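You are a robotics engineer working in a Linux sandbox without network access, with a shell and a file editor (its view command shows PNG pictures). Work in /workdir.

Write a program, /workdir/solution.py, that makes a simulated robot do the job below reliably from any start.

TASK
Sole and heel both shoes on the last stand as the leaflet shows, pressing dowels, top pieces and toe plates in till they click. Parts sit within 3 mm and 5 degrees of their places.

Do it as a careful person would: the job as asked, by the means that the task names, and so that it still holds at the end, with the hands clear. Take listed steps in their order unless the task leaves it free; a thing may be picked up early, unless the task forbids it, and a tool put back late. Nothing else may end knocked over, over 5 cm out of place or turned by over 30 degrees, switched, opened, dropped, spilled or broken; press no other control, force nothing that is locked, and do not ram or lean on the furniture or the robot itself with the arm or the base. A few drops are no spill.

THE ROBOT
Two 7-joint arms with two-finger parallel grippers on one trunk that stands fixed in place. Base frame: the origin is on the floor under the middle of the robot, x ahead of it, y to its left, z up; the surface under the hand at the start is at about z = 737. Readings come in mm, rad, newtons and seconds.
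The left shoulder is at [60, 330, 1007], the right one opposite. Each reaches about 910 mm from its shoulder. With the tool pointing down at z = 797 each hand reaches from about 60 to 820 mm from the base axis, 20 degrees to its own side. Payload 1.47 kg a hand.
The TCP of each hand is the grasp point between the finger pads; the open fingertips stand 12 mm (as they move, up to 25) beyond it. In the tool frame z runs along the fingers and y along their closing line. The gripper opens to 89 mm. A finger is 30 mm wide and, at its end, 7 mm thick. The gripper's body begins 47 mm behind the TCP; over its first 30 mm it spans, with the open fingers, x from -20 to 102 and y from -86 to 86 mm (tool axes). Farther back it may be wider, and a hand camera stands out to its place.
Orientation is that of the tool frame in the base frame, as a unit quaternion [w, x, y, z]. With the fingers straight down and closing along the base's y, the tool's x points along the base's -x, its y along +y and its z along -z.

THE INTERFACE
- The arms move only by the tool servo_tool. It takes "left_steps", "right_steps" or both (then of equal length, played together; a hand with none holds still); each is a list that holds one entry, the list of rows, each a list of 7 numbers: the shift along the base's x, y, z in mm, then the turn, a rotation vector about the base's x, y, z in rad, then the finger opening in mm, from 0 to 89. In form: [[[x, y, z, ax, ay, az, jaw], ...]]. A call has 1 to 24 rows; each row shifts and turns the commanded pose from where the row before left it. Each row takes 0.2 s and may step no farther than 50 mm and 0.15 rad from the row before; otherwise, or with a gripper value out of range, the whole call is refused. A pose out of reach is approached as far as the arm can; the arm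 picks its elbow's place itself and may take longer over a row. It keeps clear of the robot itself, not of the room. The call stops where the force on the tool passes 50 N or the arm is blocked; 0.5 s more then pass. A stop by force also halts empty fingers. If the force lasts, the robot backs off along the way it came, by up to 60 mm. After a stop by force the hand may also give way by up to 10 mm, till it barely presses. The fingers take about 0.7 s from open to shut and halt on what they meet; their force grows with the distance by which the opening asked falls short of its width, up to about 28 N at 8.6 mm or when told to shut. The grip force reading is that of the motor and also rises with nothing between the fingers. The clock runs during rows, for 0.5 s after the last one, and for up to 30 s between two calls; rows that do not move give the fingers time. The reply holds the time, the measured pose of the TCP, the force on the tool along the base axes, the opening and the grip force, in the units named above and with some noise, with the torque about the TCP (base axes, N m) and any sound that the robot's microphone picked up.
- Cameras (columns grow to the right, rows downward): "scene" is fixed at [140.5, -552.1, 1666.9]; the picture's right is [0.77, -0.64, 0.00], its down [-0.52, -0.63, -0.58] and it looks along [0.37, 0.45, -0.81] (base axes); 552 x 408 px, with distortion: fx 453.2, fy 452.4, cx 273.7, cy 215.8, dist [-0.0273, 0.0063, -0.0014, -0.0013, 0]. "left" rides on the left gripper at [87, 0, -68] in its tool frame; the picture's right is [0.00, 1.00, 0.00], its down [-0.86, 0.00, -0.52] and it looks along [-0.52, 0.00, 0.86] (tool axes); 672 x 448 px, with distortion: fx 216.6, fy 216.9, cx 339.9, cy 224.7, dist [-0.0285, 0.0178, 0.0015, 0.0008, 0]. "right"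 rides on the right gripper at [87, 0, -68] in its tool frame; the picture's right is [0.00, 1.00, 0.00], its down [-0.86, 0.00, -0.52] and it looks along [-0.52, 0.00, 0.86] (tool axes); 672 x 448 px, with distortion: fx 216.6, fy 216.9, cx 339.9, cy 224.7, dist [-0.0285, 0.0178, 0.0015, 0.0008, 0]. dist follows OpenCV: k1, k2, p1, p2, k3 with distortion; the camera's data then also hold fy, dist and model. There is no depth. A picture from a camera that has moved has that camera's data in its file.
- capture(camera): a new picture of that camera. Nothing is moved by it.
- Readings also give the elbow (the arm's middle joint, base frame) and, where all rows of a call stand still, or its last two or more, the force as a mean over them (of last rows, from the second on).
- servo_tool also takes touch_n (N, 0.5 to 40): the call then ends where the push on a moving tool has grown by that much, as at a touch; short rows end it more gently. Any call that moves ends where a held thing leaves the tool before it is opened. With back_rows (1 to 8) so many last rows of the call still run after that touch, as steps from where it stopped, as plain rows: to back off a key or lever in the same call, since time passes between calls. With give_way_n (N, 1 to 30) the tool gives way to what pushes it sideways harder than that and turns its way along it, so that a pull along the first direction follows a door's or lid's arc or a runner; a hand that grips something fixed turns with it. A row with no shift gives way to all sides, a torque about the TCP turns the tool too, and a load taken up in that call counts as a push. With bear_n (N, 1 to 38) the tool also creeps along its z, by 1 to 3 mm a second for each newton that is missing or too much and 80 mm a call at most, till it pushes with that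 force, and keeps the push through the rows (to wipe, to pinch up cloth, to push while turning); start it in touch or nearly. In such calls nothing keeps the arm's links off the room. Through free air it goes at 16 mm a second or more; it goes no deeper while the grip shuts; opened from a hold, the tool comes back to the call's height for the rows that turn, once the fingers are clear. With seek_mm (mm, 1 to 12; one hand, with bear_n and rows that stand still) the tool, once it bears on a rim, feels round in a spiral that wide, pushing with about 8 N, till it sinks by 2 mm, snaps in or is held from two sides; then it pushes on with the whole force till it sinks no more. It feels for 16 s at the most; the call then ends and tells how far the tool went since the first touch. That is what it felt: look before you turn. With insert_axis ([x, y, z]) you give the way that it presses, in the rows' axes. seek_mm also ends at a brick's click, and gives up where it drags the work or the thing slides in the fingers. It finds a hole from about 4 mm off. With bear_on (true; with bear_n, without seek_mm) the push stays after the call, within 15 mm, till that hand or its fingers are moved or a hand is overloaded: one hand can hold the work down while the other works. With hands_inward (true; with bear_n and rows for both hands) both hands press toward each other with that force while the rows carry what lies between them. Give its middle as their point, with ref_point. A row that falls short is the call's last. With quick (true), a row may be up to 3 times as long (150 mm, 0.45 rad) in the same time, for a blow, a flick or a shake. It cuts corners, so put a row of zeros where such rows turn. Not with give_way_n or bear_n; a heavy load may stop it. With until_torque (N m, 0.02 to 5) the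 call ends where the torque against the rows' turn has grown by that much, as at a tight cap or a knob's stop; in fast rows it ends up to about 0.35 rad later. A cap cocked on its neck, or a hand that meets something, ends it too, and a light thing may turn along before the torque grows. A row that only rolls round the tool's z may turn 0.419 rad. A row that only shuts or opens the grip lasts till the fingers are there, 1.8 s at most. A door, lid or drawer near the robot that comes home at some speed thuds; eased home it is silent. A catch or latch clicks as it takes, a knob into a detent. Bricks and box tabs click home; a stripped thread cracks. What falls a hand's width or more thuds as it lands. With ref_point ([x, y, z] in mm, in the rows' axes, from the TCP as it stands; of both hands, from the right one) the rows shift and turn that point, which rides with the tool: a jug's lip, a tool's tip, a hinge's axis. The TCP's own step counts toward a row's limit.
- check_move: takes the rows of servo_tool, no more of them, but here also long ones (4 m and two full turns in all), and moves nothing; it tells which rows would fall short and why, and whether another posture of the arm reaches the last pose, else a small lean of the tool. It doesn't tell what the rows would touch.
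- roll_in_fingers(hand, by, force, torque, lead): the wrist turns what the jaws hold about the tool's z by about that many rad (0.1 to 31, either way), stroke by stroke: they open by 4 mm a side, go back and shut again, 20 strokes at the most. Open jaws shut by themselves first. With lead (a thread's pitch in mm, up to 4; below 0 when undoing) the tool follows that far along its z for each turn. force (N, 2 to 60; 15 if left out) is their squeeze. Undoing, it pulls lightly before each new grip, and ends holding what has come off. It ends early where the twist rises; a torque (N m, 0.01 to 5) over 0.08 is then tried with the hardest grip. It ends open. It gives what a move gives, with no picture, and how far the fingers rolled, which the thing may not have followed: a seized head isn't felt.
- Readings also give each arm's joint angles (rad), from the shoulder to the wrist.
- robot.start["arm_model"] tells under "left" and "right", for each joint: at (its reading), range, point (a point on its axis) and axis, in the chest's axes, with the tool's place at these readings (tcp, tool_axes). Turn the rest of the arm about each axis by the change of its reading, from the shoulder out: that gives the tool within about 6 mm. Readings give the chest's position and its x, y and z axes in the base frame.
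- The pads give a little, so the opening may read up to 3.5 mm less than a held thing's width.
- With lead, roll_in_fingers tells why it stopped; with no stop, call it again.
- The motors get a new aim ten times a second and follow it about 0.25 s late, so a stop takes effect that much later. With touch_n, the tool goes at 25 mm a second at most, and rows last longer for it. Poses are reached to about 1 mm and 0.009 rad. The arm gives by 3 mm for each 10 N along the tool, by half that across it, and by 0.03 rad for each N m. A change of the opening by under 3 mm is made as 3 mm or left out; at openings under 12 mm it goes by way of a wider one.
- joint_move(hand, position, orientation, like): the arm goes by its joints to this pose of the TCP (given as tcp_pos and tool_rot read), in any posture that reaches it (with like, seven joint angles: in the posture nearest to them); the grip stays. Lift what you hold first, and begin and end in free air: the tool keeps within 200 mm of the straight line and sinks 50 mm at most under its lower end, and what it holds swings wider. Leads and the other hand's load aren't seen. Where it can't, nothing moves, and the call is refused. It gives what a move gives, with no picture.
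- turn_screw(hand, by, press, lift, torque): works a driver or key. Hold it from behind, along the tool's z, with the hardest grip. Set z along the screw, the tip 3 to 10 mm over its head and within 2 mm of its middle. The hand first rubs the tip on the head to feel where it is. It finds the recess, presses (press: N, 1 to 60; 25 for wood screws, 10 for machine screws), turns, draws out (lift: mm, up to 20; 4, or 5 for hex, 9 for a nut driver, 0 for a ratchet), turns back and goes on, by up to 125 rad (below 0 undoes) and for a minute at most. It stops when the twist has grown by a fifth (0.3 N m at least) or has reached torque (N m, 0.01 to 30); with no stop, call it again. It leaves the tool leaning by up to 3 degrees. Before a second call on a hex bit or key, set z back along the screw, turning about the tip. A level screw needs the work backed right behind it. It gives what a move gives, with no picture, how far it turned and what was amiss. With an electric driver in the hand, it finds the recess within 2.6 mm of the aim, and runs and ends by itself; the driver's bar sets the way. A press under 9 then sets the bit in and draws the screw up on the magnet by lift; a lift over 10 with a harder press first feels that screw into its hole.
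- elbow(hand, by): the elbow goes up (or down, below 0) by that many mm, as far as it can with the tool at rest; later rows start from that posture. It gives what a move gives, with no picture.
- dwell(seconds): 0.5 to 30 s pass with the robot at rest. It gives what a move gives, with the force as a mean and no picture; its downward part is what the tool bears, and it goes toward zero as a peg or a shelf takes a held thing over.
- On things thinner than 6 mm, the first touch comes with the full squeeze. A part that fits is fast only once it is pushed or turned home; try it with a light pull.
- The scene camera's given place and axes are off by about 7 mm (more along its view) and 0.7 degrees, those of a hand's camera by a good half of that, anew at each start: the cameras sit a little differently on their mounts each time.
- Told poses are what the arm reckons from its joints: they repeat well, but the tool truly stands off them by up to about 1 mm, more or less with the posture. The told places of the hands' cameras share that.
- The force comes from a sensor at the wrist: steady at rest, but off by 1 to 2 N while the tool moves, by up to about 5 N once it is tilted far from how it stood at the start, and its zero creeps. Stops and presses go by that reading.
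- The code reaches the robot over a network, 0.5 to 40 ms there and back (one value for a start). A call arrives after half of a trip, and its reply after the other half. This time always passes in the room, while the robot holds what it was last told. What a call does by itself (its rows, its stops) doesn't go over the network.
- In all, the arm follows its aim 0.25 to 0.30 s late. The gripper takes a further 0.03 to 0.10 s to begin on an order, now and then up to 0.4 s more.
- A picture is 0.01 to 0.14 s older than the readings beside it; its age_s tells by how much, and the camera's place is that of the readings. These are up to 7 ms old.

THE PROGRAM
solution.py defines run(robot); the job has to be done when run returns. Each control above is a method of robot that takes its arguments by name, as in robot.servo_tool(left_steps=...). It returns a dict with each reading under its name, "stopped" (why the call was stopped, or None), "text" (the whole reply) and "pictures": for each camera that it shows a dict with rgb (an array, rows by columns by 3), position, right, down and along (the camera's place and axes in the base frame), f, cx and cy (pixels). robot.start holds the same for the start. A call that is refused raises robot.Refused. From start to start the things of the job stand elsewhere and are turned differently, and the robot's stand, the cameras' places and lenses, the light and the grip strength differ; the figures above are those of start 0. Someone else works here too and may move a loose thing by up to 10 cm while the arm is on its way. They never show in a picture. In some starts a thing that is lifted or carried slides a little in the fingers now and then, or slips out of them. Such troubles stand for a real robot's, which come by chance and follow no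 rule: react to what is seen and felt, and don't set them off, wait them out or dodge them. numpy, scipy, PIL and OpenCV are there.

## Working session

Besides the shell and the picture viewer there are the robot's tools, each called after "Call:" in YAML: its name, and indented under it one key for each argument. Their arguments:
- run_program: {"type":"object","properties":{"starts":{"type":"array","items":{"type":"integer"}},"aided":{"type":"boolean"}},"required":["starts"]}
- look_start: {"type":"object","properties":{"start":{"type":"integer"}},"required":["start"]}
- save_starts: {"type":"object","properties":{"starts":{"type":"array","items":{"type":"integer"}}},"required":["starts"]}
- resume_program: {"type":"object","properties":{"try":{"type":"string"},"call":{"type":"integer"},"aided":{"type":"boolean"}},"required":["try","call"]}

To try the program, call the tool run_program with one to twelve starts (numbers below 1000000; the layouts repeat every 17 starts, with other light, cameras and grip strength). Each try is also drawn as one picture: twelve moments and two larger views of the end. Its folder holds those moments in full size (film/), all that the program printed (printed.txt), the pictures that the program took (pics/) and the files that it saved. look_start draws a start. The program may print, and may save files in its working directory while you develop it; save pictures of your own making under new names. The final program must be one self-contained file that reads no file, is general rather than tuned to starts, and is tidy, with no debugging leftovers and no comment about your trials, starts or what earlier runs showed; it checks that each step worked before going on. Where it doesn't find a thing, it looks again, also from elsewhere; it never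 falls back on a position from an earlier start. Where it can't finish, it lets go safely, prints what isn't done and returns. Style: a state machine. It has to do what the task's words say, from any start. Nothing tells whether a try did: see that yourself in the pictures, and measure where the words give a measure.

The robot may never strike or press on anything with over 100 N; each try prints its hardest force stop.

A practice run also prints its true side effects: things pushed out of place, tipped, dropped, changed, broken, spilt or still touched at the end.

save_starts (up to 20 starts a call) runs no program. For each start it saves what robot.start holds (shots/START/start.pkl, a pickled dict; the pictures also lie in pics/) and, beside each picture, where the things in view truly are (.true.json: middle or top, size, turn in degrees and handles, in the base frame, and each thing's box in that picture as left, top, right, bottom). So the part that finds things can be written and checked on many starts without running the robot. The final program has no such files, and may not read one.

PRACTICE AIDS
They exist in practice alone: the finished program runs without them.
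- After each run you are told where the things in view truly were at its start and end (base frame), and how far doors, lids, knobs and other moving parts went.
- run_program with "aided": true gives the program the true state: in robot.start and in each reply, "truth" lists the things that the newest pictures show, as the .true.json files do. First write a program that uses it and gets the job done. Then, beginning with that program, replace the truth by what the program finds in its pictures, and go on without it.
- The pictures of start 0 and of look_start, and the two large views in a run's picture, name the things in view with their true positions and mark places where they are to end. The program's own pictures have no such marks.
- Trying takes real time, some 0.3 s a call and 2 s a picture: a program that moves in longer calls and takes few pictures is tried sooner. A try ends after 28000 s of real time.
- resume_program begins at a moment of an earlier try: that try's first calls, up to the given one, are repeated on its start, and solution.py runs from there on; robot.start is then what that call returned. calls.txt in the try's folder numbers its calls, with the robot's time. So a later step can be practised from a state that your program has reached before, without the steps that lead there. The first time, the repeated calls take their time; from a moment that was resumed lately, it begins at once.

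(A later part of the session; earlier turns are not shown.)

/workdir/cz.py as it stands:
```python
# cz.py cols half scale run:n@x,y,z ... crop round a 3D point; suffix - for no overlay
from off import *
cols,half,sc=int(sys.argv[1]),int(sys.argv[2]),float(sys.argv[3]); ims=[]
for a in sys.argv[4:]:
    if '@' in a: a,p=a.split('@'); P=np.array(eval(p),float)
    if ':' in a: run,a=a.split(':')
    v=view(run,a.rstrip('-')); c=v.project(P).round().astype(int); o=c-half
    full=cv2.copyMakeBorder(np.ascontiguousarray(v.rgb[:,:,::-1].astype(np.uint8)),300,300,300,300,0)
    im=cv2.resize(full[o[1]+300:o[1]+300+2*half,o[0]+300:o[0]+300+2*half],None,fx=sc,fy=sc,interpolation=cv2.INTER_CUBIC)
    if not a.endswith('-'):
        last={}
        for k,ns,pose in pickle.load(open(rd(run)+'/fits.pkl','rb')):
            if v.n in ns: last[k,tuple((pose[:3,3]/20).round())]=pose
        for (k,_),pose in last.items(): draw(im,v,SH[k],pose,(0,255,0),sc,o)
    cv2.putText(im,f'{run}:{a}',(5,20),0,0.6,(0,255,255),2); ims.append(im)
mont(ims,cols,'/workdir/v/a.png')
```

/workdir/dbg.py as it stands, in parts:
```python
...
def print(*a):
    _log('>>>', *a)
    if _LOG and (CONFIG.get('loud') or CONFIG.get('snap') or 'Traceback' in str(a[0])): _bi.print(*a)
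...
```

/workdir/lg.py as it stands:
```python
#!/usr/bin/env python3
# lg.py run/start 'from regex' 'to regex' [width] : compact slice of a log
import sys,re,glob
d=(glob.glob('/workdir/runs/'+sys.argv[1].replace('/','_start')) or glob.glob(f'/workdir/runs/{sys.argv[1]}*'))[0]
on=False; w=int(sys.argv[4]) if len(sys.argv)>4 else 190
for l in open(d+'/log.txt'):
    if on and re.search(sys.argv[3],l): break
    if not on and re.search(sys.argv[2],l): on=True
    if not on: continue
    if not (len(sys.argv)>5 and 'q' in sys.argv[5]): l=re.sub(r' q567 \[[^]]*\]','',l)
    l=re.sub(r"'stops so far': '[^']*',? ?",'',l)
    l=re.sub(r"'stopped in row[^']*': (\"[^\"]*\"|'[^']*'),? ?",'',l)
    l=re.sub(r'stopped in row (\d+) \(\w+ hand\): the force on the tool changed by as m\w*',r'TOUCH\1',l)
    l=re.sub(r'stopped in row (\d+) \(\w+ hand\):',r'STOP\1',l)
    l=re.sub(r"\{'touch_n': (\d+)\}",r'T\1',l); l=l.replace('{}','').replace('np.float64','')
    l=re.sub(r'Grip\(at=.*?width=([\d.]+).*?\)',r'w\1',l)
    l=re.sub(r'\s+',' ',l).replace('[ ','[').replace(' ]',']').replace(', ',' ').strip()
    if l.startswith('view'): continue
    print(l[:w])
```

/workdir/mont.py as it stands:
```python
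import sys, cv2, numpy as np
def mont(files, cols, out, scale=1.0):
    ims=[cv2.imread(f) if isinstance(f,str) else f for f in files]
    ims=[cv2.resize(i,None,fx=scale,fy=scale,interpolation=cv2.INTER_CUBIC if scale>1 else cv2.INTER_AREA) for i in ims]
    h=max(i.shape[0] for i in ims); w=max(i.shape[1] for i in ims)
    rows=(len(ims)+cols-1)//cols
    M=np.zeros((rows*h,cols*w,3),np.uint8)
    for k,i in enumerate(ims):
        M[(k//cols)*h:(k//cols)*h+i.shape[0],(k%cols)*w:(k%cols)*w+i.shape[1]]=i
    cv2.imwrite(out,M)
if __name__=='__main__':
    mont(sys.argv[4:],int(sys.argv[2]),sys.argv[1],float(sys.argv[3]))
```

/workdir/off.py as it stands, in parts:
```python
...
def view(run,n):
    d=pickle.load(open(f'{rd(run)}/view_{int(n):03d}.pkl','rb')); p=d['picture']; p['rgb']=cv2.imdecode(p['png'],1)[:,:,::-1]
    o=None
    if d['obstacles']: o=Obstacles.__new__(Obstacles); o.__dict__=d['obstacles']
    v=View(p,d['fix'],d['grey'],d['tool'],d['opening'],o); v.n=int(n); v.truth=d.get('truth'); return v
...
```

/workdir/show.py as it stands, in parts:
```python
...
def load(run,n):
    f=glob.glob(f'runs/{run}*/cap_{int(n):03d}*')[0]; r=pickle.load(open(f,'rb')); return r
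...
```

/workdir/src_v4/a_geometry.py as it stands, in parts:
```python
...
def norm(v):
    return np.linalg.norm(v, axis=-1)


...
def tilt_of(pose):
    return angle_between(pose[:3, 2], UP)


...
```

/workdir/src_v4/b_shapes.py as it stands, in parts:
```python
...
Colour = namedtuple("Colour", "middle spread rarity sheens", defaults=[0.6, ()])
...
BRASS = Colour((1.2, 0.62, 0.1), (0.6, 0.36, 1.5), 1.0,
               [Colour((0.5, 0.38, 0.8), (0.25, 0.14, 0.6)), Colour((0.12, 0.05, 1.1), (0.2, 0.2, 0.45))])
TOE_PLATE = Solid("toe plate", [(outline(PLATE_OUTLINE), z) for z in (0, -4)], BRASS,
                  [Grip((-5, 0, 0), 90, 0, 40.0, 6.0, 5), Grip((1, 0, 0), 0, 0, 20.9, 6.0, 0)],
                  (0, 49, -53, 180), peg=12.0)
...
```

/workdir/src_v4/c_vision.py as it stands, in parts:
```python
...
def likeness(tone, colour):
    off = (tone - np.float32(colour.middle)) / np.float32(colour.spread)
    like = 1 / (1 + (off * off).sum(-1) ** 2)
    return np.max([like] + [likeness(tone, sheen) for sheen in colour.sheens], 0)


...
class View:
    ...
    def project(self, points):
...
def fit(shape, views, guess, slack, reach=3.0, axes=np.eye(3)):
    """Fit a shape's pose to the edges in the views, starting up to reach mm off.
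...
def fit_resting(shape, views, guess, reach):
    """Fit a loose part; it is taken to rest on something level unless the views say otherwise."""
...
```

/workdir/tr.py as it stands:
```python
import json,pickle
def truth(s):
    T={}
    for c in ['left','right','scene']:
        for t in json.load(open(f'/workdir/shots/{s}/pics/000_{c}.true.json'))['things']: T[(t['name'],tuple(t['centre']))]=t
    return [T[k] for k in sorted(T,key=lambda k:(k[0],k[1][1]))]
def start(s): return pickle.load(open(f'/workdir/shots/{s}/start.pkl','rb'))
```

View /workdir/v/a.png

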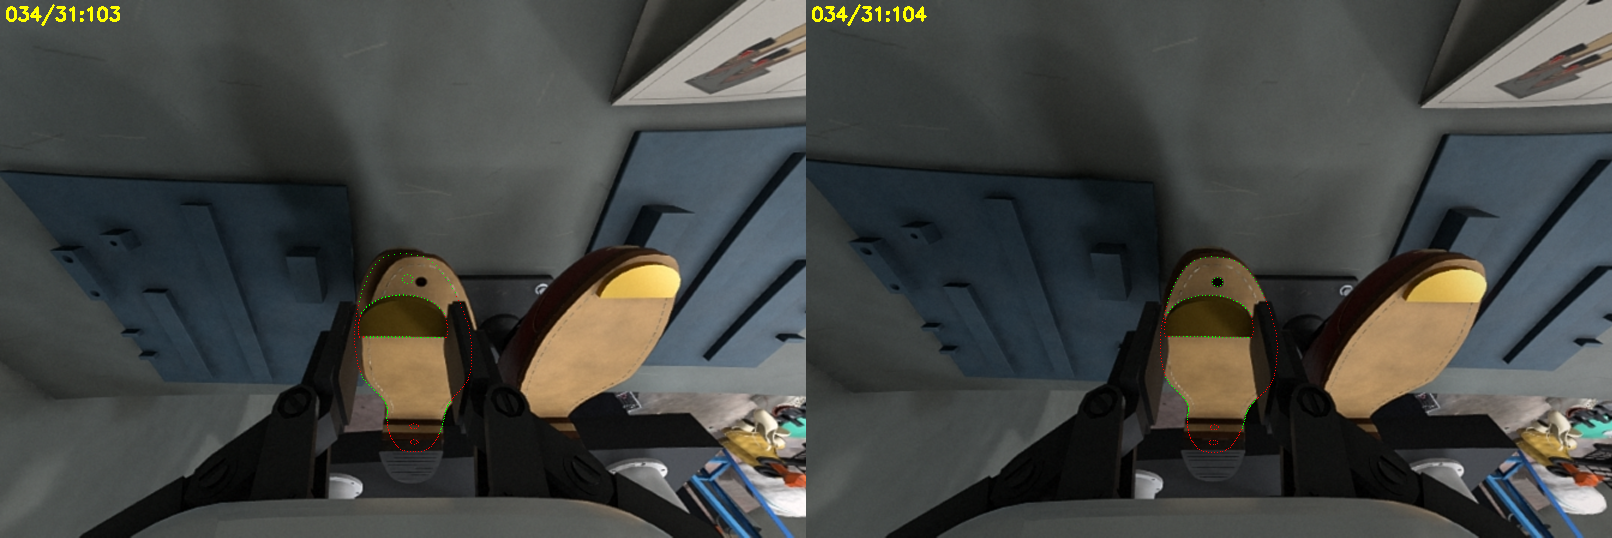

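```bash
cd /workdir && ./lg.py 034/23 '== find \[19\]' '== align' 150 | grep -v "^== \(find\|recover\|start\)" | cut -c1-150 | head -90
```

```text
== plan [19] toe plate left call 511 real 956
>>> Setback: there is no way to take the toe plate
== search [19] toe plate left call 511 real 976
#512 t950 l 13 [24.49 55.69 4.35] j89 -> [788.7 117.8 919.2] F [-0.3 -1.3 -0.2] o 88.7 g 0.1 E3/4/626
#514 t952 l 7 [-5.21 30.31 -6.96] j89 -> [783.1 148.5 912.8] F [0.1 -1.2 -0.2] o 88.7 g 0.0 E3/7/589
locate toe plate v[90 91] 1.3s [818.84 98.74 750.82] yaw 81.4 tilt 0.0
== plan [19] toe plate left call 515 real 994
== approach [19] toe plate left call 515 real 1014
plan left cost 220 w39.70868792380372 (False 0 0 0) pick [813.65 98.9 765.7] yaw 98.1 tilt 157.8 put [544.38 153.21 919.58] yaw -106.1 tilt 114.0
>>> HOLD l 220 40 (0 0 0 0) via set down
#516 t976 l 13 [16.44 -4.43 0.] j53 -> [799.4 143.1 912.4] F [-0.3 -0.9 -0.6] o 52.7 g 0.0 E17/27/620
#517 t977 l elbow {'hand': 'left' 'by': 9.963751064097778} -> [799.4 143.5 912.3] F [-0.4 -1.2 -0.6] o 52.7 g 0.1 E16/28/619
#518 t980 l 12 [16.62 -4.37 -72.81] j53 -> [816.0 139.5 839.2] F [-0.7 -0.5 -0.3] o 52.4 g 0.0 E23/24/637
#519 t982 l elbow {'hand': 'left' 'by': 11.270377886527513} -> [816.0 139.6 839.3] F [-0.8 -0.6 -0.4] o 52.4 g 0.1 E23/24/637
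fit toe plate v[92] q0.69 s1.00 [818.97 95.87 748.82] yaw 81.8 tilt 1.2 d [0.14 -2.84 -1.98] [1.07 -0.55 0.37]
#521 t984 l 7 [-7.13 -38.22 -57.07] j53 -> [808.9 101.5 782.5] F [-0.2 -0.9 -0.5] o 52.4 g 0.0 E23/24/637
fit toe plate v[92 93] q0.89 s1.00 [820.13 95.59 749.99] yaw 77.6 tilt 9.2 d [1.2 -0.02 1.33] [8.13 1.31 -4.]
fit toe plate v[92 93] q0.77 s1.00 [818.89 98.17 749.8] yaw 81.1 tilt 0.0 d [-1.28 2.28 -0.38] [-0.01 0. 3.33]
== grasp [19] toe plate left call 522 real 1037
#523 t985 l 6 [6.17 -7.76 -17.6] j53 T5 -> [812.4 97.9 773.8] F [0.2 -0.4 -0.9] o 52.4 g 0.0 E-180/14/649 {'left hand out of reach approached as far a
#524 t986 l 4 [2.66 -4.21 -9.01] j53 T5 -> [811.9 97.1 773.9] F [0.0 -1.0 -0.1] o 52.4 g 0.1 E113/10/649 {'left hand out of reach approached as far as
#525 t987 l 4 [3.16 -3.41 -9.11] j53 T5 -> [811.0 97.0 772.4] F [0.0 -0.8 -0.4] o 52.7 g 0.0 E17/6/648 {'left hand out of reach approached as far as t
#526 t988 l 4 [4.06 -3.31 -7.61] j53 T5 -> [810.3 95.8 771.4] F [-0.1 -0.6 -0.4] o 52.7 g 0.0 E51/4/649 {'left hand out of reach approached as far as 
#527 t989 l 4 [4.76 -2.11 -6.61] j53 T5 -> [810.2 95.7 771.6] F [0.0 -0.7 -0.5] o 52.7 g 0.1 E51/6/649 {'left hand out of reach approached as far as t
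#528 t991 l 5 [0. 0. 0.] j0 -> [813.7 94.9 782.5] F [-0.7 0.0 8.5] o 7.6 g 28.2 E53/13/648
#529 t993 l 6 [-3.41 5.17 45.48] j0 -> [806.4 101.0 817.4] F [0.3 -0.5 -1.1] o 4.0 g 25.7 E17/14/641
== carry [19] toe plate left call 529 real 1045
== set_down [19] toe plate left call 529 real 1045
#530 t996 l 15 [-81.78 16.14 134.39] j0 -> [724.4 117.0 952.3] F [0.4 -0.2 -0.2] o 4.0 g 25.6 E14/37/569
#531 t1000 l 15 [-92.33 14.9 0.] j0 -> [631.5 132.2 951.6] F [0.5 -0.8 0.1] o 4.0 g 25.1 E8/28/495
#532 t1004 l 15 [-92.33 14.9 -0.] j0 -> [539.0 146.7 951.8] F [1.1 -0.6 0.5] o 4.0 g 25.7 E5/19/452
#533 t1005 l 4 [0.57 0.14 -10.01] j0 T4 -> [539.6 147.0 941.5] F [0.2 -0.8 0.5] o 4.0 g 25.0 E5/20/451
#534 t1009 l 19 [0. 0. -28.] j0 T4 -> [539.6 146.8 922.7] F [0.9 -0.5 1.1] o 4.0 g 25.9 E5/22/451 TOUCH16
#535 t1012 l 12 [0. 0. 0.] j53 -> [539.6 146.9 922.4] F [0.8 -0.4 0.9] o 52.4 g 0.1 E5/22/451
#536 t1013 l 4 [0. 0. 22.] j53 -> [539.4 146.9 944.7] F [0.3 -0.7 0.7] o 52.4 g 0.1 E5/19/451
== search [19] toe plate left call 536 real 1065
#537 t1017 l 13 [-12.63 -3.85 -1.23] j89 -> [526.6 143.2 943.4] F [0.4 -0.7 0.8] o 88.4 g 0.1 E2/10/415
#538 t1020 l 12 [-11.66 -3.55 -1.14] j89 -> [515.1 139.1 941.6] F [0.3 -1.2 -0.2] o 88.4 g 0.0 E-0/1/387
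#539 t1023 l 12 [-10.69 -3.26 -1.04] j89 -> [503.8 136.3 940.5] F [0.0 -0.6 0.3] o 88.4 g 0.0 E-2/11/359
#541 t1026 l 12 [16.66 17.83 5.77] j89 -> [521.1 154.1 947.0] F [0.2 -0.5 -0.3] o 88.4 g 0.0 E-3/12/378
#542 t1029 l 12 [16.66 17.83 5.77] j89 -> [537.6 172.6 952.5] F [0.4 -0.4 -0.3] o 88.4 g 0.0 E-1/3/413
#543 t1032 l 11 [13.89 14.85 4.8] j89 -> [551.3 187.0 957.8] F [0.0 -0.4 -0.9] o 88.4 g 0.1 E3/11/448
locate toe plate v[94 95] 0.7s
== search [19] toe plate left call 544 real 1079
#545 t1034 l 6 [-60.01 -32.94 -40.45] j89 -> [491.6 153.9 917.9] F [-0.3 -0.5 -0.6] o 88.4 g 0.0 E-2/9/375
#547 t1037 l 10 [-23.32 -4.68 -38.39] j89 -> [467.5 149.7 879.3] F [0.6 -1.1 0.2] o 88.4 g 0.1 E-2/11/309
#548 t1040 l 10 [-21.2 -4.26 -34.9] j89 -> [446.4 145.3 843.5] F [0.6 -1.4 0.8] o 88.4 g 0.1 E-0/2/287
locate toe plate v[96 97] 0.3s
== search [19] toe plate left call 549 real 1086
#550 t1042 l 7 [-37.8 18.78 39.6] j89 -> [408.6 163.7 883.2] F [0.7 -1.2 0.0] o 88.4 g 0.0 E-5/28/244
#552 t1046 l 13 [32.8 -48.89 19.51] j89 -> [441.2 114.7 902.4] F [0.5 -0.8 -0.1] o 88.4 g 0.0 E-1/7/346
locate toe plate v[98 99] 0.0s
== search [19] toe plate left call 553 real 1092
#554 t1050 l 16 [164.81 16.09 34.84] j89 -> [606.5 130.5 938.1] F [-0.1 -1.3 -0.2] o 88.4 g 0.1 E4/17/442
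#555 t1054 l 16 [177.48 17.32 -25.] j89 -> [783.8 147.2 912.1] F [-0.1 -1.1 -0.6] o 88.4 g 0.1 E14/33/589
#556 t1055 l elbow {'hand': 'left' 'by': 9.688902239817935} -> [783.9 147.3 912.5] F [-0.1 -0.9 -0.3] o 88.4 g 0.0 E7/17/589
#558 t1057 l 7 [4.59 -29.01 6.65] j89 -> [788.9 118.5 919.0] F [-0.6 -0.8 -0.7] o 88.4 g 0.1 E6/8/627
locate toe plate v[100 101] 0.7s
== search [19] toe plate left call 559 real 1102
#560 t1061 l 12 [-81.55 169.98 0.] j89 -> [706.4 288.3 920.0] F [-0.3 -0.6 -0.9] o 88.4 g 0.0 E12/36/542
#561 t1064 l 12 [-97.86 203.97 0.] j89 -> [608.1 492.7 919.0] F [0.6 -0.3 -0.8] o 88.4 g 0.0 E15/56/477
#562 t1065 l elbow {'hand': 'left' 'by': 11.565748297844493} -> [608.2 492.9 919.2] F [0.0 -0.4 -0.3] o 88.4 g 0.0 E4/14/478
#563 t1068 l 12 [-48.93 101.99 -97.62] j89 -> [559.2 594.6 821.4] F [0.3 0.2 -0.1] o 88.4 g 0.2 E9/37/447
#565 t1071 l 12 [-11.73 21.61 0.] j89 -> [547.1 616.0 821.6] F [-0.1 -1.0 -0.4] o 88.4 g 0.0 E-0/1/442
#566 t1074 l 11 [-9.78 18.01 0.] j89 -> [537.2 634.5 821.6] F [0.0 -1.1 -0.2] o 88.4 g 0.1 E-8/31/449
locate toe plate v[102 103] 0.0s
== search [19] toe plate left call 567 real 1116
#568 t1077 l 12 [-91.25 -165.98 109.82] j89 -> [445.5 468.9 931.4] F [0.2 -0.1 -0.4] o 88.4 g 0.1 E7/31/349
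#569 t1080 l 11 [-76.05 -138.32 91.52] j89 -> [369.7 330.9 1024.1] F [-0.4 -0.1 -1.2] o 88.4 g 0.1 E25/118/352
#570 t1082 l elbow {'hand': 'left' 'by': 23.102427017388436} -> [369.7 331.2 1023.6] F [-0.3 0.0 -1.1] o 88.4 g 0.1 E5/22/351
#571 t1085 r 15 [280.9 52.64 -75.21] j89 -> [650.6 -277.7 948.6] F [-1.1 1.0 -0.3] o 88.7 g 0.0 E2/9/459
#572 t1089 r 14 [243.45 45.62 -65.19] j89 -> [893.1 -231.6 883.4] F [-1.8 2.0 -0.7] o 88.7 g 0.1 E6/9/626
#574 t1091 r 6 [-3.99 31.22 -1.66] j89 -> [888.7 -200.2 881.8] F [-1.4 2.4 -1.1] o 88.7 g 0.1 E24/37/625
#575 t1092 r elbow {'hand': 'right' 'by': 10.820044738220076} -> [888.8 -200.2 882.0] F [-1.5 2.2 -1.1] o 88.7 g 0.2 E24/37/625
locate toe plate v[104 105] 0.0s
== search [19] toe plate left call 576 real 1129
#577 t1096 r 15 [-277.98 -69.43 75.5] j89 -> [611.1 -269.7 956.6] F [-1.1 1.0 -1.0] o 88.7 g 0.0 E3/11/433
#578 t1099 r 14 [-240.92 -60.17 65.44] j89 -> [370.9 -329.5 1021.9] F [-0.8 0.2 -0.1] o 88.7 g 0.0 E-19/88/352
#579 t1100 r elbow {'hand': 'right' 'by': 15.386066214124185} -> [370.7 -329.3 1021.6] F [-0.7 0.2 -0.4] o 88.7 g 0.1 E-16/76/352
#580 t1103 l 13 [158.87 -154.69 -52.26] j89 -> [528.6 175.2 971.0] F [-0.3 -1.2 0.1] o 88.4 g 0.0 E3/16/365
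#582 t1106 l 9 [-4.68 -7.42 -0.72] j89 -> [523.5 168.9 970.1] F [-0.1 -1.2 0.1] o 88.4 g 0.0 E4/21/359
locate toe plate v[106 107] 0.5s [564.93 160.62 901.66] yaw 159.9 tilt 49.0
== plan [19] toe plate left call 583 real 1139
== approach [19] toe plate left call 583 real 1139
plan left cost 95 w40.0 (False 180 24 0) pick [551.46 161.75 919.95] yaw -16.0 tilt 154.6 put [741.87 188.67 910.23] yaw -174.7 tilt 156.0
>>> HOLD l 95 40 (0 180 24 0)
#584 t1108 l 4 [-47.44 -49.11 -25.05] j53 -> [476.5 119.8 944.9] F [-0.4 -0.9 0.3] o 52.4 g 0.1 E8/38/337
fit toe plate v[108] q0.87 s1.00 [565.33 161.26 900.62] yaw 160.8 tilt 48.5 d [0.38 0.64 -1.05] [-0.36 0.51 0.28]
#586 t1110 l 7 [67.09 42.73 -7.74] j53 -> [543.6 162.0 937.1] F [-0.4 -0.9 0.1] o 52.4 g 0.0 E2/8/369
fit toe plate v[108 109] q0.93 s1.00 [564.71 160.67 902.09] yaw 162.1 tilt 48.9 d [-0.61 -0.65 1.48] [-1.53 -0.12 -0.26]
```

```bash
cd /workdir && ./lg.py 034/18 '== approach \[10\]' '== insert' 170 | cut -c1-170 | head -40;  ./lg.py 034/18 '== approach \[18\]' '== carry' 170 | cut -c1-170 | head -40
```

```text
== approach [10] dark lift right call 348 real 645
plan right cost 67 w64.0 (False 180 0 0) pick [403.73 -174.86 774.31] yaw 91.9 tilt 180.0 put [333.76 21.82 890.67] yaw 92.7 tilt 180.0
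#349 t651 r 15 [89.97 111.68 -194.88] j77 -> [459.5 -217.4 829.3] F [0.2 -0.1 0.5] o 77.2 g 0.1 E0/2/347
fit dark lift v[57] q0.95 s1.00 [389.21 -175.25 759.22] yaw 1.8 tilt 0.4 d [-0.54 0.02 -0.9] [-0.32 0.21 -0.12]
#351 t653 r 7 [-56.18 42.77 -35.9] j77 -> [403.2 -175.6 793.4] F [0.1 0.1 0.7] o 77.2 g 0.1 E0/1/303
fit dark lift v[57 58] q0.96 s1.00 [389.93 -174.75 759.71] yaw 1.8 tilt 0.5 d [0.72 0.51 0.47] [-0.04 0.08 0.03]
fit dark lift v[57 58] q0.96 s1.00 [389.87 -174.76 759.72] yaw 1.9 tilt 0.1 d [-0.05 0.05 0.08] [-0.04 0.03 0.15]
== grasp [10] dark lift right call 352 real 649
#353 t655 r 6 [0.62 0.94 -19.45] j77 T5 -> [404.1 -173.9 774.2] F [0.1 0.0 0.7] o 77.2 g 0.2 E0/1/301
#354 t656 r 3 [-0.14 -0.22 -0.15] j77 T5 -> [404.1 -174.9 774.1] F [-0.4 -0.3 0.5] o 77.2 g 0.0 E0/1/303
#355 t657 r 3 [-0.14 0.38 -0.09] j77 T5 -> [404.5 -174.2 774.5] F [-0.1 -0.1 0.5] o 77.2 g 0.0 E0/1/304
#356 t658 r 3 [-0.38 -0.04 -0.33] j77 T5 -> [403.9 -174.3 773.8] F [0.1 -0.1 0.6] o 77.2 g 0.1 E0/2/300
#357 t660 r 5 [0. 0. 0.] j52 -> [404.0 -174.2 774.3] F [0.0 0.8 1.9] o 63.6 g 27.9 E0/2/300
#358 t661 r 4 [0.13 0.07 30.35] j52 -> [403.6 -174.5 804.2] F [0.0 0.1 0.4] o 63.6 g 27.5 E0/1/302
== carry [10] dark lift right call 358 real 661
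#359 t664 r 10 [-29.07 81.9 118.14] j52 -> [374.7 -91.3 922.4] F [0.1 0.0 0.9] o 63.6 g 28.1 E1/7/354
#360 t667 r 10 [-40.69 114.66 0.] j52 -> [333.7 22.0 921.9] F [-0.2 -0.2 0.2] o 63.6 g 27.7 E1/3/400
== align [10] dark lift right call 360 real 666
fit dark lift v[59] q0.18 s0.74 [319.88 21.29 907.77] yaw 3.2 tilt 0.3 d [-0. -0.01 0.01] [0.01 0.01 0.04]
fit dark lift v[59] q0.41 s0.73 [319.99 19.23 907.85] yaw 7.5 tilt 5.0 d [-0.09 -0.78 -0.22] [4.6 1.73 4.34]
>>> slid [-0.09 -0.78 -0.22] [4.6 1.73 4.34]
>>> Setback: the dark lift sits badly in the fingers
== recover [10] dark lift right call 361 real 667
== carry [10] dark lift right call 361 real 667
#362 t668 r 2 [0.14 0.07 0.44] j52 -> [333.9 23.1 922.6] F [-0.1 -0.1 0.5] o 63.6 g 27.8 E1/3/401
== align [10] dark lift right call 362 real 668
fit dark lift v[60] q0.16 s0.73 [320.09 22.33 908.45] yaw 3.5 tilt 0.3 d [-0.02 0.01 -0.] [-0.05 0.04 0.24]
fit dark lift v[60] q0.95 s0.75 [320.29 22.47 905.5] yaw 3.3 tilt 0.5 d [0.19 0.12 -2.91] [0.25 -0.09 0.04]
>>> slid [0.19 0.12 -2.91] [0.25 -0.09 0.04]
fit sole v[60] q0.95 s0.74 [320.29 20.82 864.36] yaw 3.2 tilt 0.1 d [0.31 -0.41 0.27] [0.05 -0.09 0.06]
== approach [18] toe plate right call 552 real 1028
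plan left cost 72 w40.0 (False 0 0 0) pick [484.53 285.63 778.03] yaw 7.1 tilt 180.0 put [523.89 28.47 907.43] yaw 3.2 tilt 180.0
#553 t989 l 13 [62.8 4.76 -191.86] j53 -> [432.5 334.6 832.8] F [-0.2 0.1 0.5] o 53.2 g 0.0 E0/1/307
fit toe plate v[90] q0.93 s1.00 [488.48 285.31 759.09] yaw 6.5 tilt 0.5 d [-1. -0.93 -0.75] [0.42 -0.2 -0.55]
#555 t991 l 7 [50.89 -50.14 -35.55] j53 -> [483.4 284.1 797.3] F [-0.5 -0.2 -0.2] o 53.2 g 0.1 E-1/6/351
fit toe plate v[90 91] q0.90 s1.00 [488.43 286.31 761.94] yaw 5.8 tilt 10.4 d [0.27 1.03 3.06] [1.51 -9.98 -0.68]
fit toe plate v[90 91] q0.79 s1.00 [488.9 286.43 760.57] yaw 6.3 tilt 0.0 d [0.14 0.07 -1.58] [0.01 -0. 0.45]
== grasp [18] toe plate right call 556 real 1033
#557 t993 l 6 [-3.08 0.97 -18.36] j53 T5 -> [482.7 283.6 789.3] F [0.2 0.1 0.8] o 53.2 g 0.2 E-1/5/321 TOUCH5
#558 t994 l 3 [0. 0. 10.] j53 -> [482.8 283.4 799.1] F [-0.3 -0.1 -0.4] o 53.2 g 0.1 E-1/4/323
>>> Setback: the fingers do not get round the part
== recover [18] toe plate right call 558 real 1036
== find [18] toe plate right call 558 real 1036
== plan [18] toe plate right call 558 real 1036
#559 t999 l 15 [-112.7 46.5 225.66] j53 -> [369.4 330.3 1024.6] F [-0.3 -0.1 0.2] o 53.2 g 0.1 E-0/1/352
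== approach [18] toe plate right call 559 real 1040
plan right cost 92 w20.9 (False 180 8 0) pick [363.15 -419.31 773.93] yaw -56.1 tilt 172.0 put [529.65 28.92 910.56] yaw 92.7 tilt 172.0
>>> HOLD r 92 21 (0 180 8 0)
#560 t1002 r 13 [-73.58 -88.82 -190.73] j34 -> [296.6 -419.5 834.2] F [0.3 -0.7 0.2] o 34.1 g 0.0 E-4/20/221
fit toe plate v[92] q0.81 s1.00 [361.44 -415.75 751.88] yaw -151.2 tilt 0.3 d [-1.59 1.58 -0.93] [-0.11 0.24 -5.18]
#562 t1004 r 7 [66.36 -0.69 -41.39] j34 -> [363.8 -420.3 793.4] F [0.4 -0.5 0.3] o 34.1 g 0.2 E-1/4/272
fit toe plate v[92 93] q0.88 s1.00 [361.31 -416.02 751.74] yaw -151.2 tilt 1.8 d [-0.18 -0.28 -0.11] [-0.44 1.51 -0.02]
fit toe plate v[92 93] q0.89 s1.00 [361.26 -416.09 751.77] yaw -151.3 tilt 0.0 d [0.01 -0.05 -0.] [0. 0.01 -0.06]
== grasp [18] toe plate right call 563 real 1044
#564 t1006 r 6 [-2.21 2.1 -20.27] j34 T5 -> [361.1 -418.1 773.0] F [0.4 -0.8 0.5] o 34.1 g 0.3 E-0/1/264
#565 t1008 r 5 [0. 0. 0.] j9 -> [361.1 -418.2 773.1] F [0.2 -0.6 0.7] o 21.2 g 28.1 E-0/1/264
#566 t1009 r 4 [-0.16 -0.05 30.2] j9 -> [361.1 -418.4 803.3] F [0.2 -0.6 0.0] o 21.2 g 27.9 E-1/5/268
```

```bash
cd /workdir && python3 cz.py 4 50 3.5 034/18:90@488,286,760 91 034/23:92@819,98,750 93 94@565,160,900 95 106 107
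```

```text
(no output)
```

View /workdir/v/a.png

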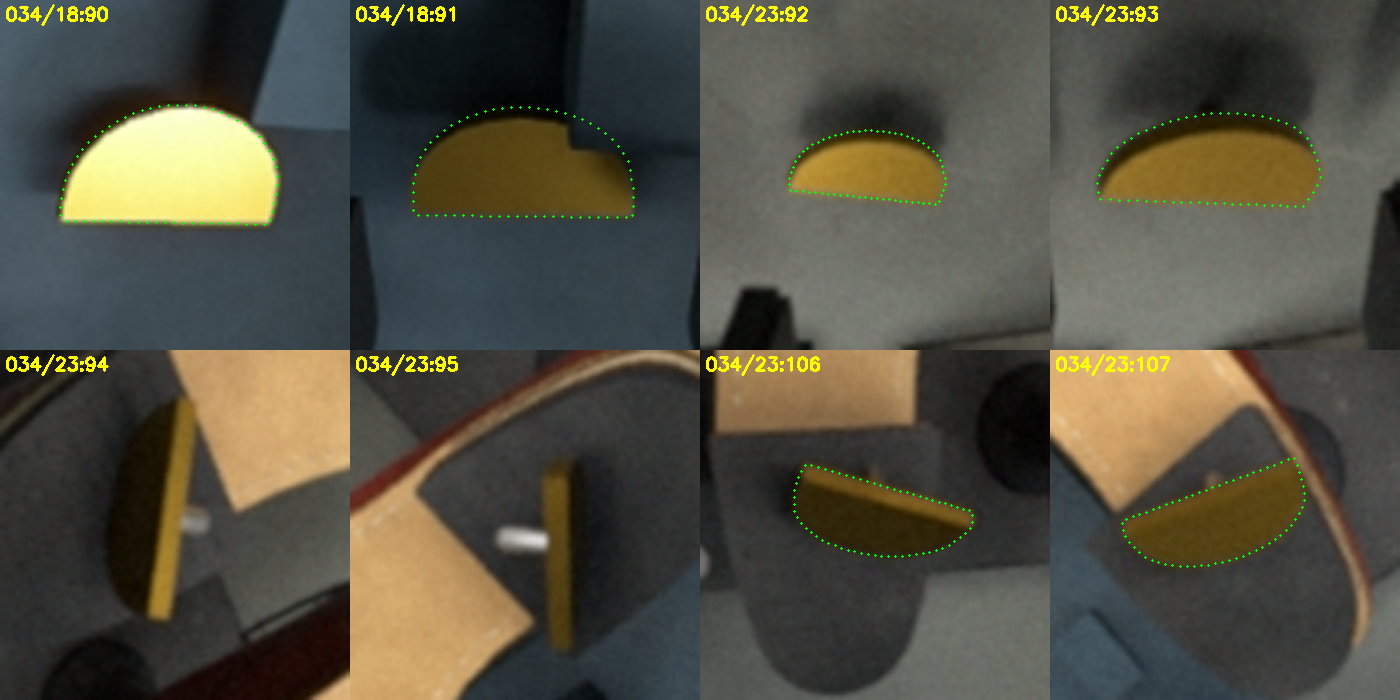

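```bash
cd /workdir && cat > t46.py <<'E'
from off import *
for run,n,pts in (('034/23',93,None),('034/23',94,None),('034/23',106,None),('034/18',91,None),('034/23',92,None)):
    v=view(run,n)
    P={93:(819,98,750),92:(819,98,750),94:(565,160,900),106:(565,160,900),91:(488,286,760)}[n]
    c=v.project(np.array(P,float)).round().astype(int)
    print(run,n)
    line=[(c[0]-k,c[1]) for k in range(-4,26,2)] if n==94 else [(c[0],c[1]+k) for k in range(-8,20,2)] if n==106 else [(c[0],c[1]-k) for k in range(6,26,1)]
    for x,y in line: print('  ',v.rgb[y,x],v.tone[y,x],round(float(likeness(v.tone[y,x],BRASS)),2))
E
python3 t46.py | head -60
```

```text
>>> 034/23 93
>>>    [132. 101.  34.] [ 1.21  0.63 -0.17] 1.0
>>>    [131.  99.  34.] [ 1.2   0.62 -0.17] 1.0
>>>    [133. 102.  35.] [ 1.2   0.64 -0.17] 1.0
>>>    [133. 102.  33.] [ 1.21  0.65 -0.17] 1.0
>>>    [132. 101.  35.] [ 1.18  0.62 -0.16] 1.0
>>>    [130. 101.  37.] [ 1.14  0.59 -0.18] 1.0
>>>    [115.  89.  32.] [ 1.17  0.6  -0.32] 0.99
>>>    [85. 63. 17.] [ 1.36  0.75 -0.65] 0.83
>>>    [53. 38.  1.] [ 1.75  1.12 -1.14] 0.08
>>>    [40. 28.  0.] [ 1.84  1.22 -1.43] 0.04
>>>    [38. 28.  4.] [ 1.36  0.8  -1.35] 0.39
>>>    [38. 30. 12.] [ 0.87  0.41 -1.19] 0.35
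>>>    [37. 32. 21.] [ 0.49  0.18 -1.08] 0.08
>>>    [35. 34. 27.] [ 0.24  0.08 -1.02] 0.03
>>>    [33. 33. 29.] [ 0.1   0.03 -1.04] 0.02
>>>    [28. 28. 25.] [ 0.05  0.02 -1.09] 0.02
>>>    [28. 30. 27.] [ 0.01  0.02 -1.1 ] 0.02
>>>    [28. 27. 26.] [ 0.   -0.05 -1.14] 0.02
>>>    [23. 23. 23.] [-0.01 -0.05 -1.23] 0.01
>>>    [20. 22. 20.] [-0.01  0.03 -1.3 ] 0.02
>>> 034/23 94
>>>    [133. 129. 121.] [ 0.06 -0.06  0.27] 0.07
>>>    [143. 133. 107.] [0.27 0.05 0.25] 0.05
>>>    [152. 122.  57.] [0.85 0.39 0.09] 0.64
>>>    [157. 122.  39.] [ 1.2   0.66 -0.01] 1.0
>>>    [117.  90.  29.] [ 1.25  0.68 -0.32] 0.99
>>>    [31. 19.  0.] [ 1.74  1.02 -1.52] 0.09
>>>    [27. 22.  5.] [ 1.21  0.76 -1.65] 0.3
>>>    [22. 15.  2.] [ 1.15  0.6  -1.71] 0.32
>>>    [22. 16.  2.] [ 1.11  0.56 -1.71] 0.31
>>>    [23. 16.  5.] [ 0.94  0.36 -1.66] 0.19
>>>    [18. 14.  3.] [ 0.92  0.45 -1.78] 0.2
>>>    [14.  9.  1.] [ 0.98  0.39 -2.  ] 0.14
>>>    [19. 17. 12.] [ 0.29  0.08 -1.51] 0.03
>>>    [28. 29. 28.] [ 0.01 -0.06 -1.07] 0.01
>>>    [31. 31. 30.] [-0.02 -0.08 -0.98] 0.01
>>> 034/23 106
>>>    [106.  78.  25.] [ 1.3   0.67 -0.47] 0.96
>>>    [51. 35.  0.] [ 1.83  1.17 -1.21] 0.05
>>>    [49. 36.  9.] [ 1.37  0.79 -1.17] 0.49
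>>>    [45. 34.  6.] [ 1.37  0.83 -1.2 ] 0.42
>>>    [47. 38.  8.] [ 1.33  0.84 -1.16] 0.45
>>>    [45. 34.  7.] [ 1.31  0.76 -1.18] 0.55
>>>    [50. 38.  9.] [ 1.24  0.7  -1.09] 0.68
>>>    [48. 37. 12.] [ 1.03  0.53 -1.05] 0.65
>>>    [49. 43. 28.] [ 0.44  0.15 -0.79] 0.07
>>>    [50. 48. 46.] [ 0.06 -0.07 -0.61] 0.02
>>>    [48. 49. 49.] [-0.04 -0.11 -0.59] 0.01
>>>    [54. 54. 54.] [-0.03 -0.11 -0.52] 0.01
>>>    [52. 53. 52.] [-0.03 -0.08 -0.52] 0.01
>>>    [56. 55. 55.] [-0.02 -0.1  -0.5 ] 0.01
>>> 034/18 91
>>>    [88. 69. 19.] [ 1.35  0.77 -0.43] 0.89
>>>    [88. 69. 19.] [ 1.34  0.75 -0.43] 0.91
>>>    [88. 69. 19.] [ 1.34  0.75 -0.42] 0.92
>>>    [88. 69. 20.] [ 1.33  0.74 -0.42] 0.92
>>>    [89. 70. 20.] [ 1.33  0.74 -0.42] 0.93
>>>    [87. 68. 19.] [ 1.34  0.74 -0.44] 0.92
>>>    [84. 65. 17.] [ 1.36  0.75 -0.46] 0.9
```

```bash
cd /workdir && cat > t47.py <<'E'
from off import *
ST['quiet']=1
cases=[]
for d in sorted(glob.glob('runs/034_*')+glob.glob('runs/028_*')):
    run=d.split('/')[-1]; last={}
    for k,ns,pose in pickle.load(open(d+'/fits.pkl','rb')):
        if k=='TOE_PLATE' and len(ns)==2: last[tuple(ns),tuple((pose[:3,3]/60).round())]=pose
    for (ns,_),pose in last.items(): cases.append((run,ns,pose))
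old=TOE_PLATE.colour
new=old._replace(sheens=old.sheens+[Colour((1.35,0.8,-1.4),(0.6,0.42,0.8))])
Q=[]
for run,ns,pose in cases:
    vs=[view(run,n) for n in ns]; out=[]
    for c in (old,new):
        TOE_PLATE.colour=c
        a=fit(TOE_PLATE,vs,pose,[6,6,6,6,6,8],3); b=fit_resting(TOE_PLATE,vs,pose,3); out.append((a.quality,tilt_of(a.pose),b.quality,tilt_of(b.pose),*b.pose[:3,3]))
    o=np.array(out); Q.append(o[:,:4])
    if abs(o[0]-o[1])[2]>0.05 or norm((o[0]-o[1])[4:])>0.6: print(run,ns,o[0,:4],o[1,:4],(o[1]-o[0])[4:])
print(len(Q),np.mean(Q,0))
E
python3 t47.py
```

```text
>>> 028_start12 (87, 88) [0.93 4.79 0.93 4.79] [0.9  7.64 0.81 0.03] [ 0.33  0.4  -1.  ]
>>> 028_start13 (87, 88) [0.91 4.94 0.86 0.01] [0.87 2.89 0.81 0.01] [-0.35  0.02 -0.73]
>>> 034_start18 (90, 91) [ 0.9  10.35  0.9  10.35] [ 0.9  10.35  0.81  0.01] [ 0.56  0.2  -1.34]
>>> 034_start22 (94, 95) [0.88 9.04 0.78 0.01] [0.87 9.09 0.87 9.09] [ 0.11 -0.25 -0.79]
>>> 034_start24 (83, 84) [0.91 6.06 0.82 0.04] [0.88 4.04 0.86 0.01] [ 0.15 -0.34 -0.55]
>>> 034_start30 (88, 89) [0.89 4.94 0.84 0.04] [0.88 3.83 0.85 0.03] [-0.04  0.45 -0.46]
>>> 160 [[ 0.94 18.77  0.92 15.87]
 [ 0.93 18.55  0.92 15.84]]
```

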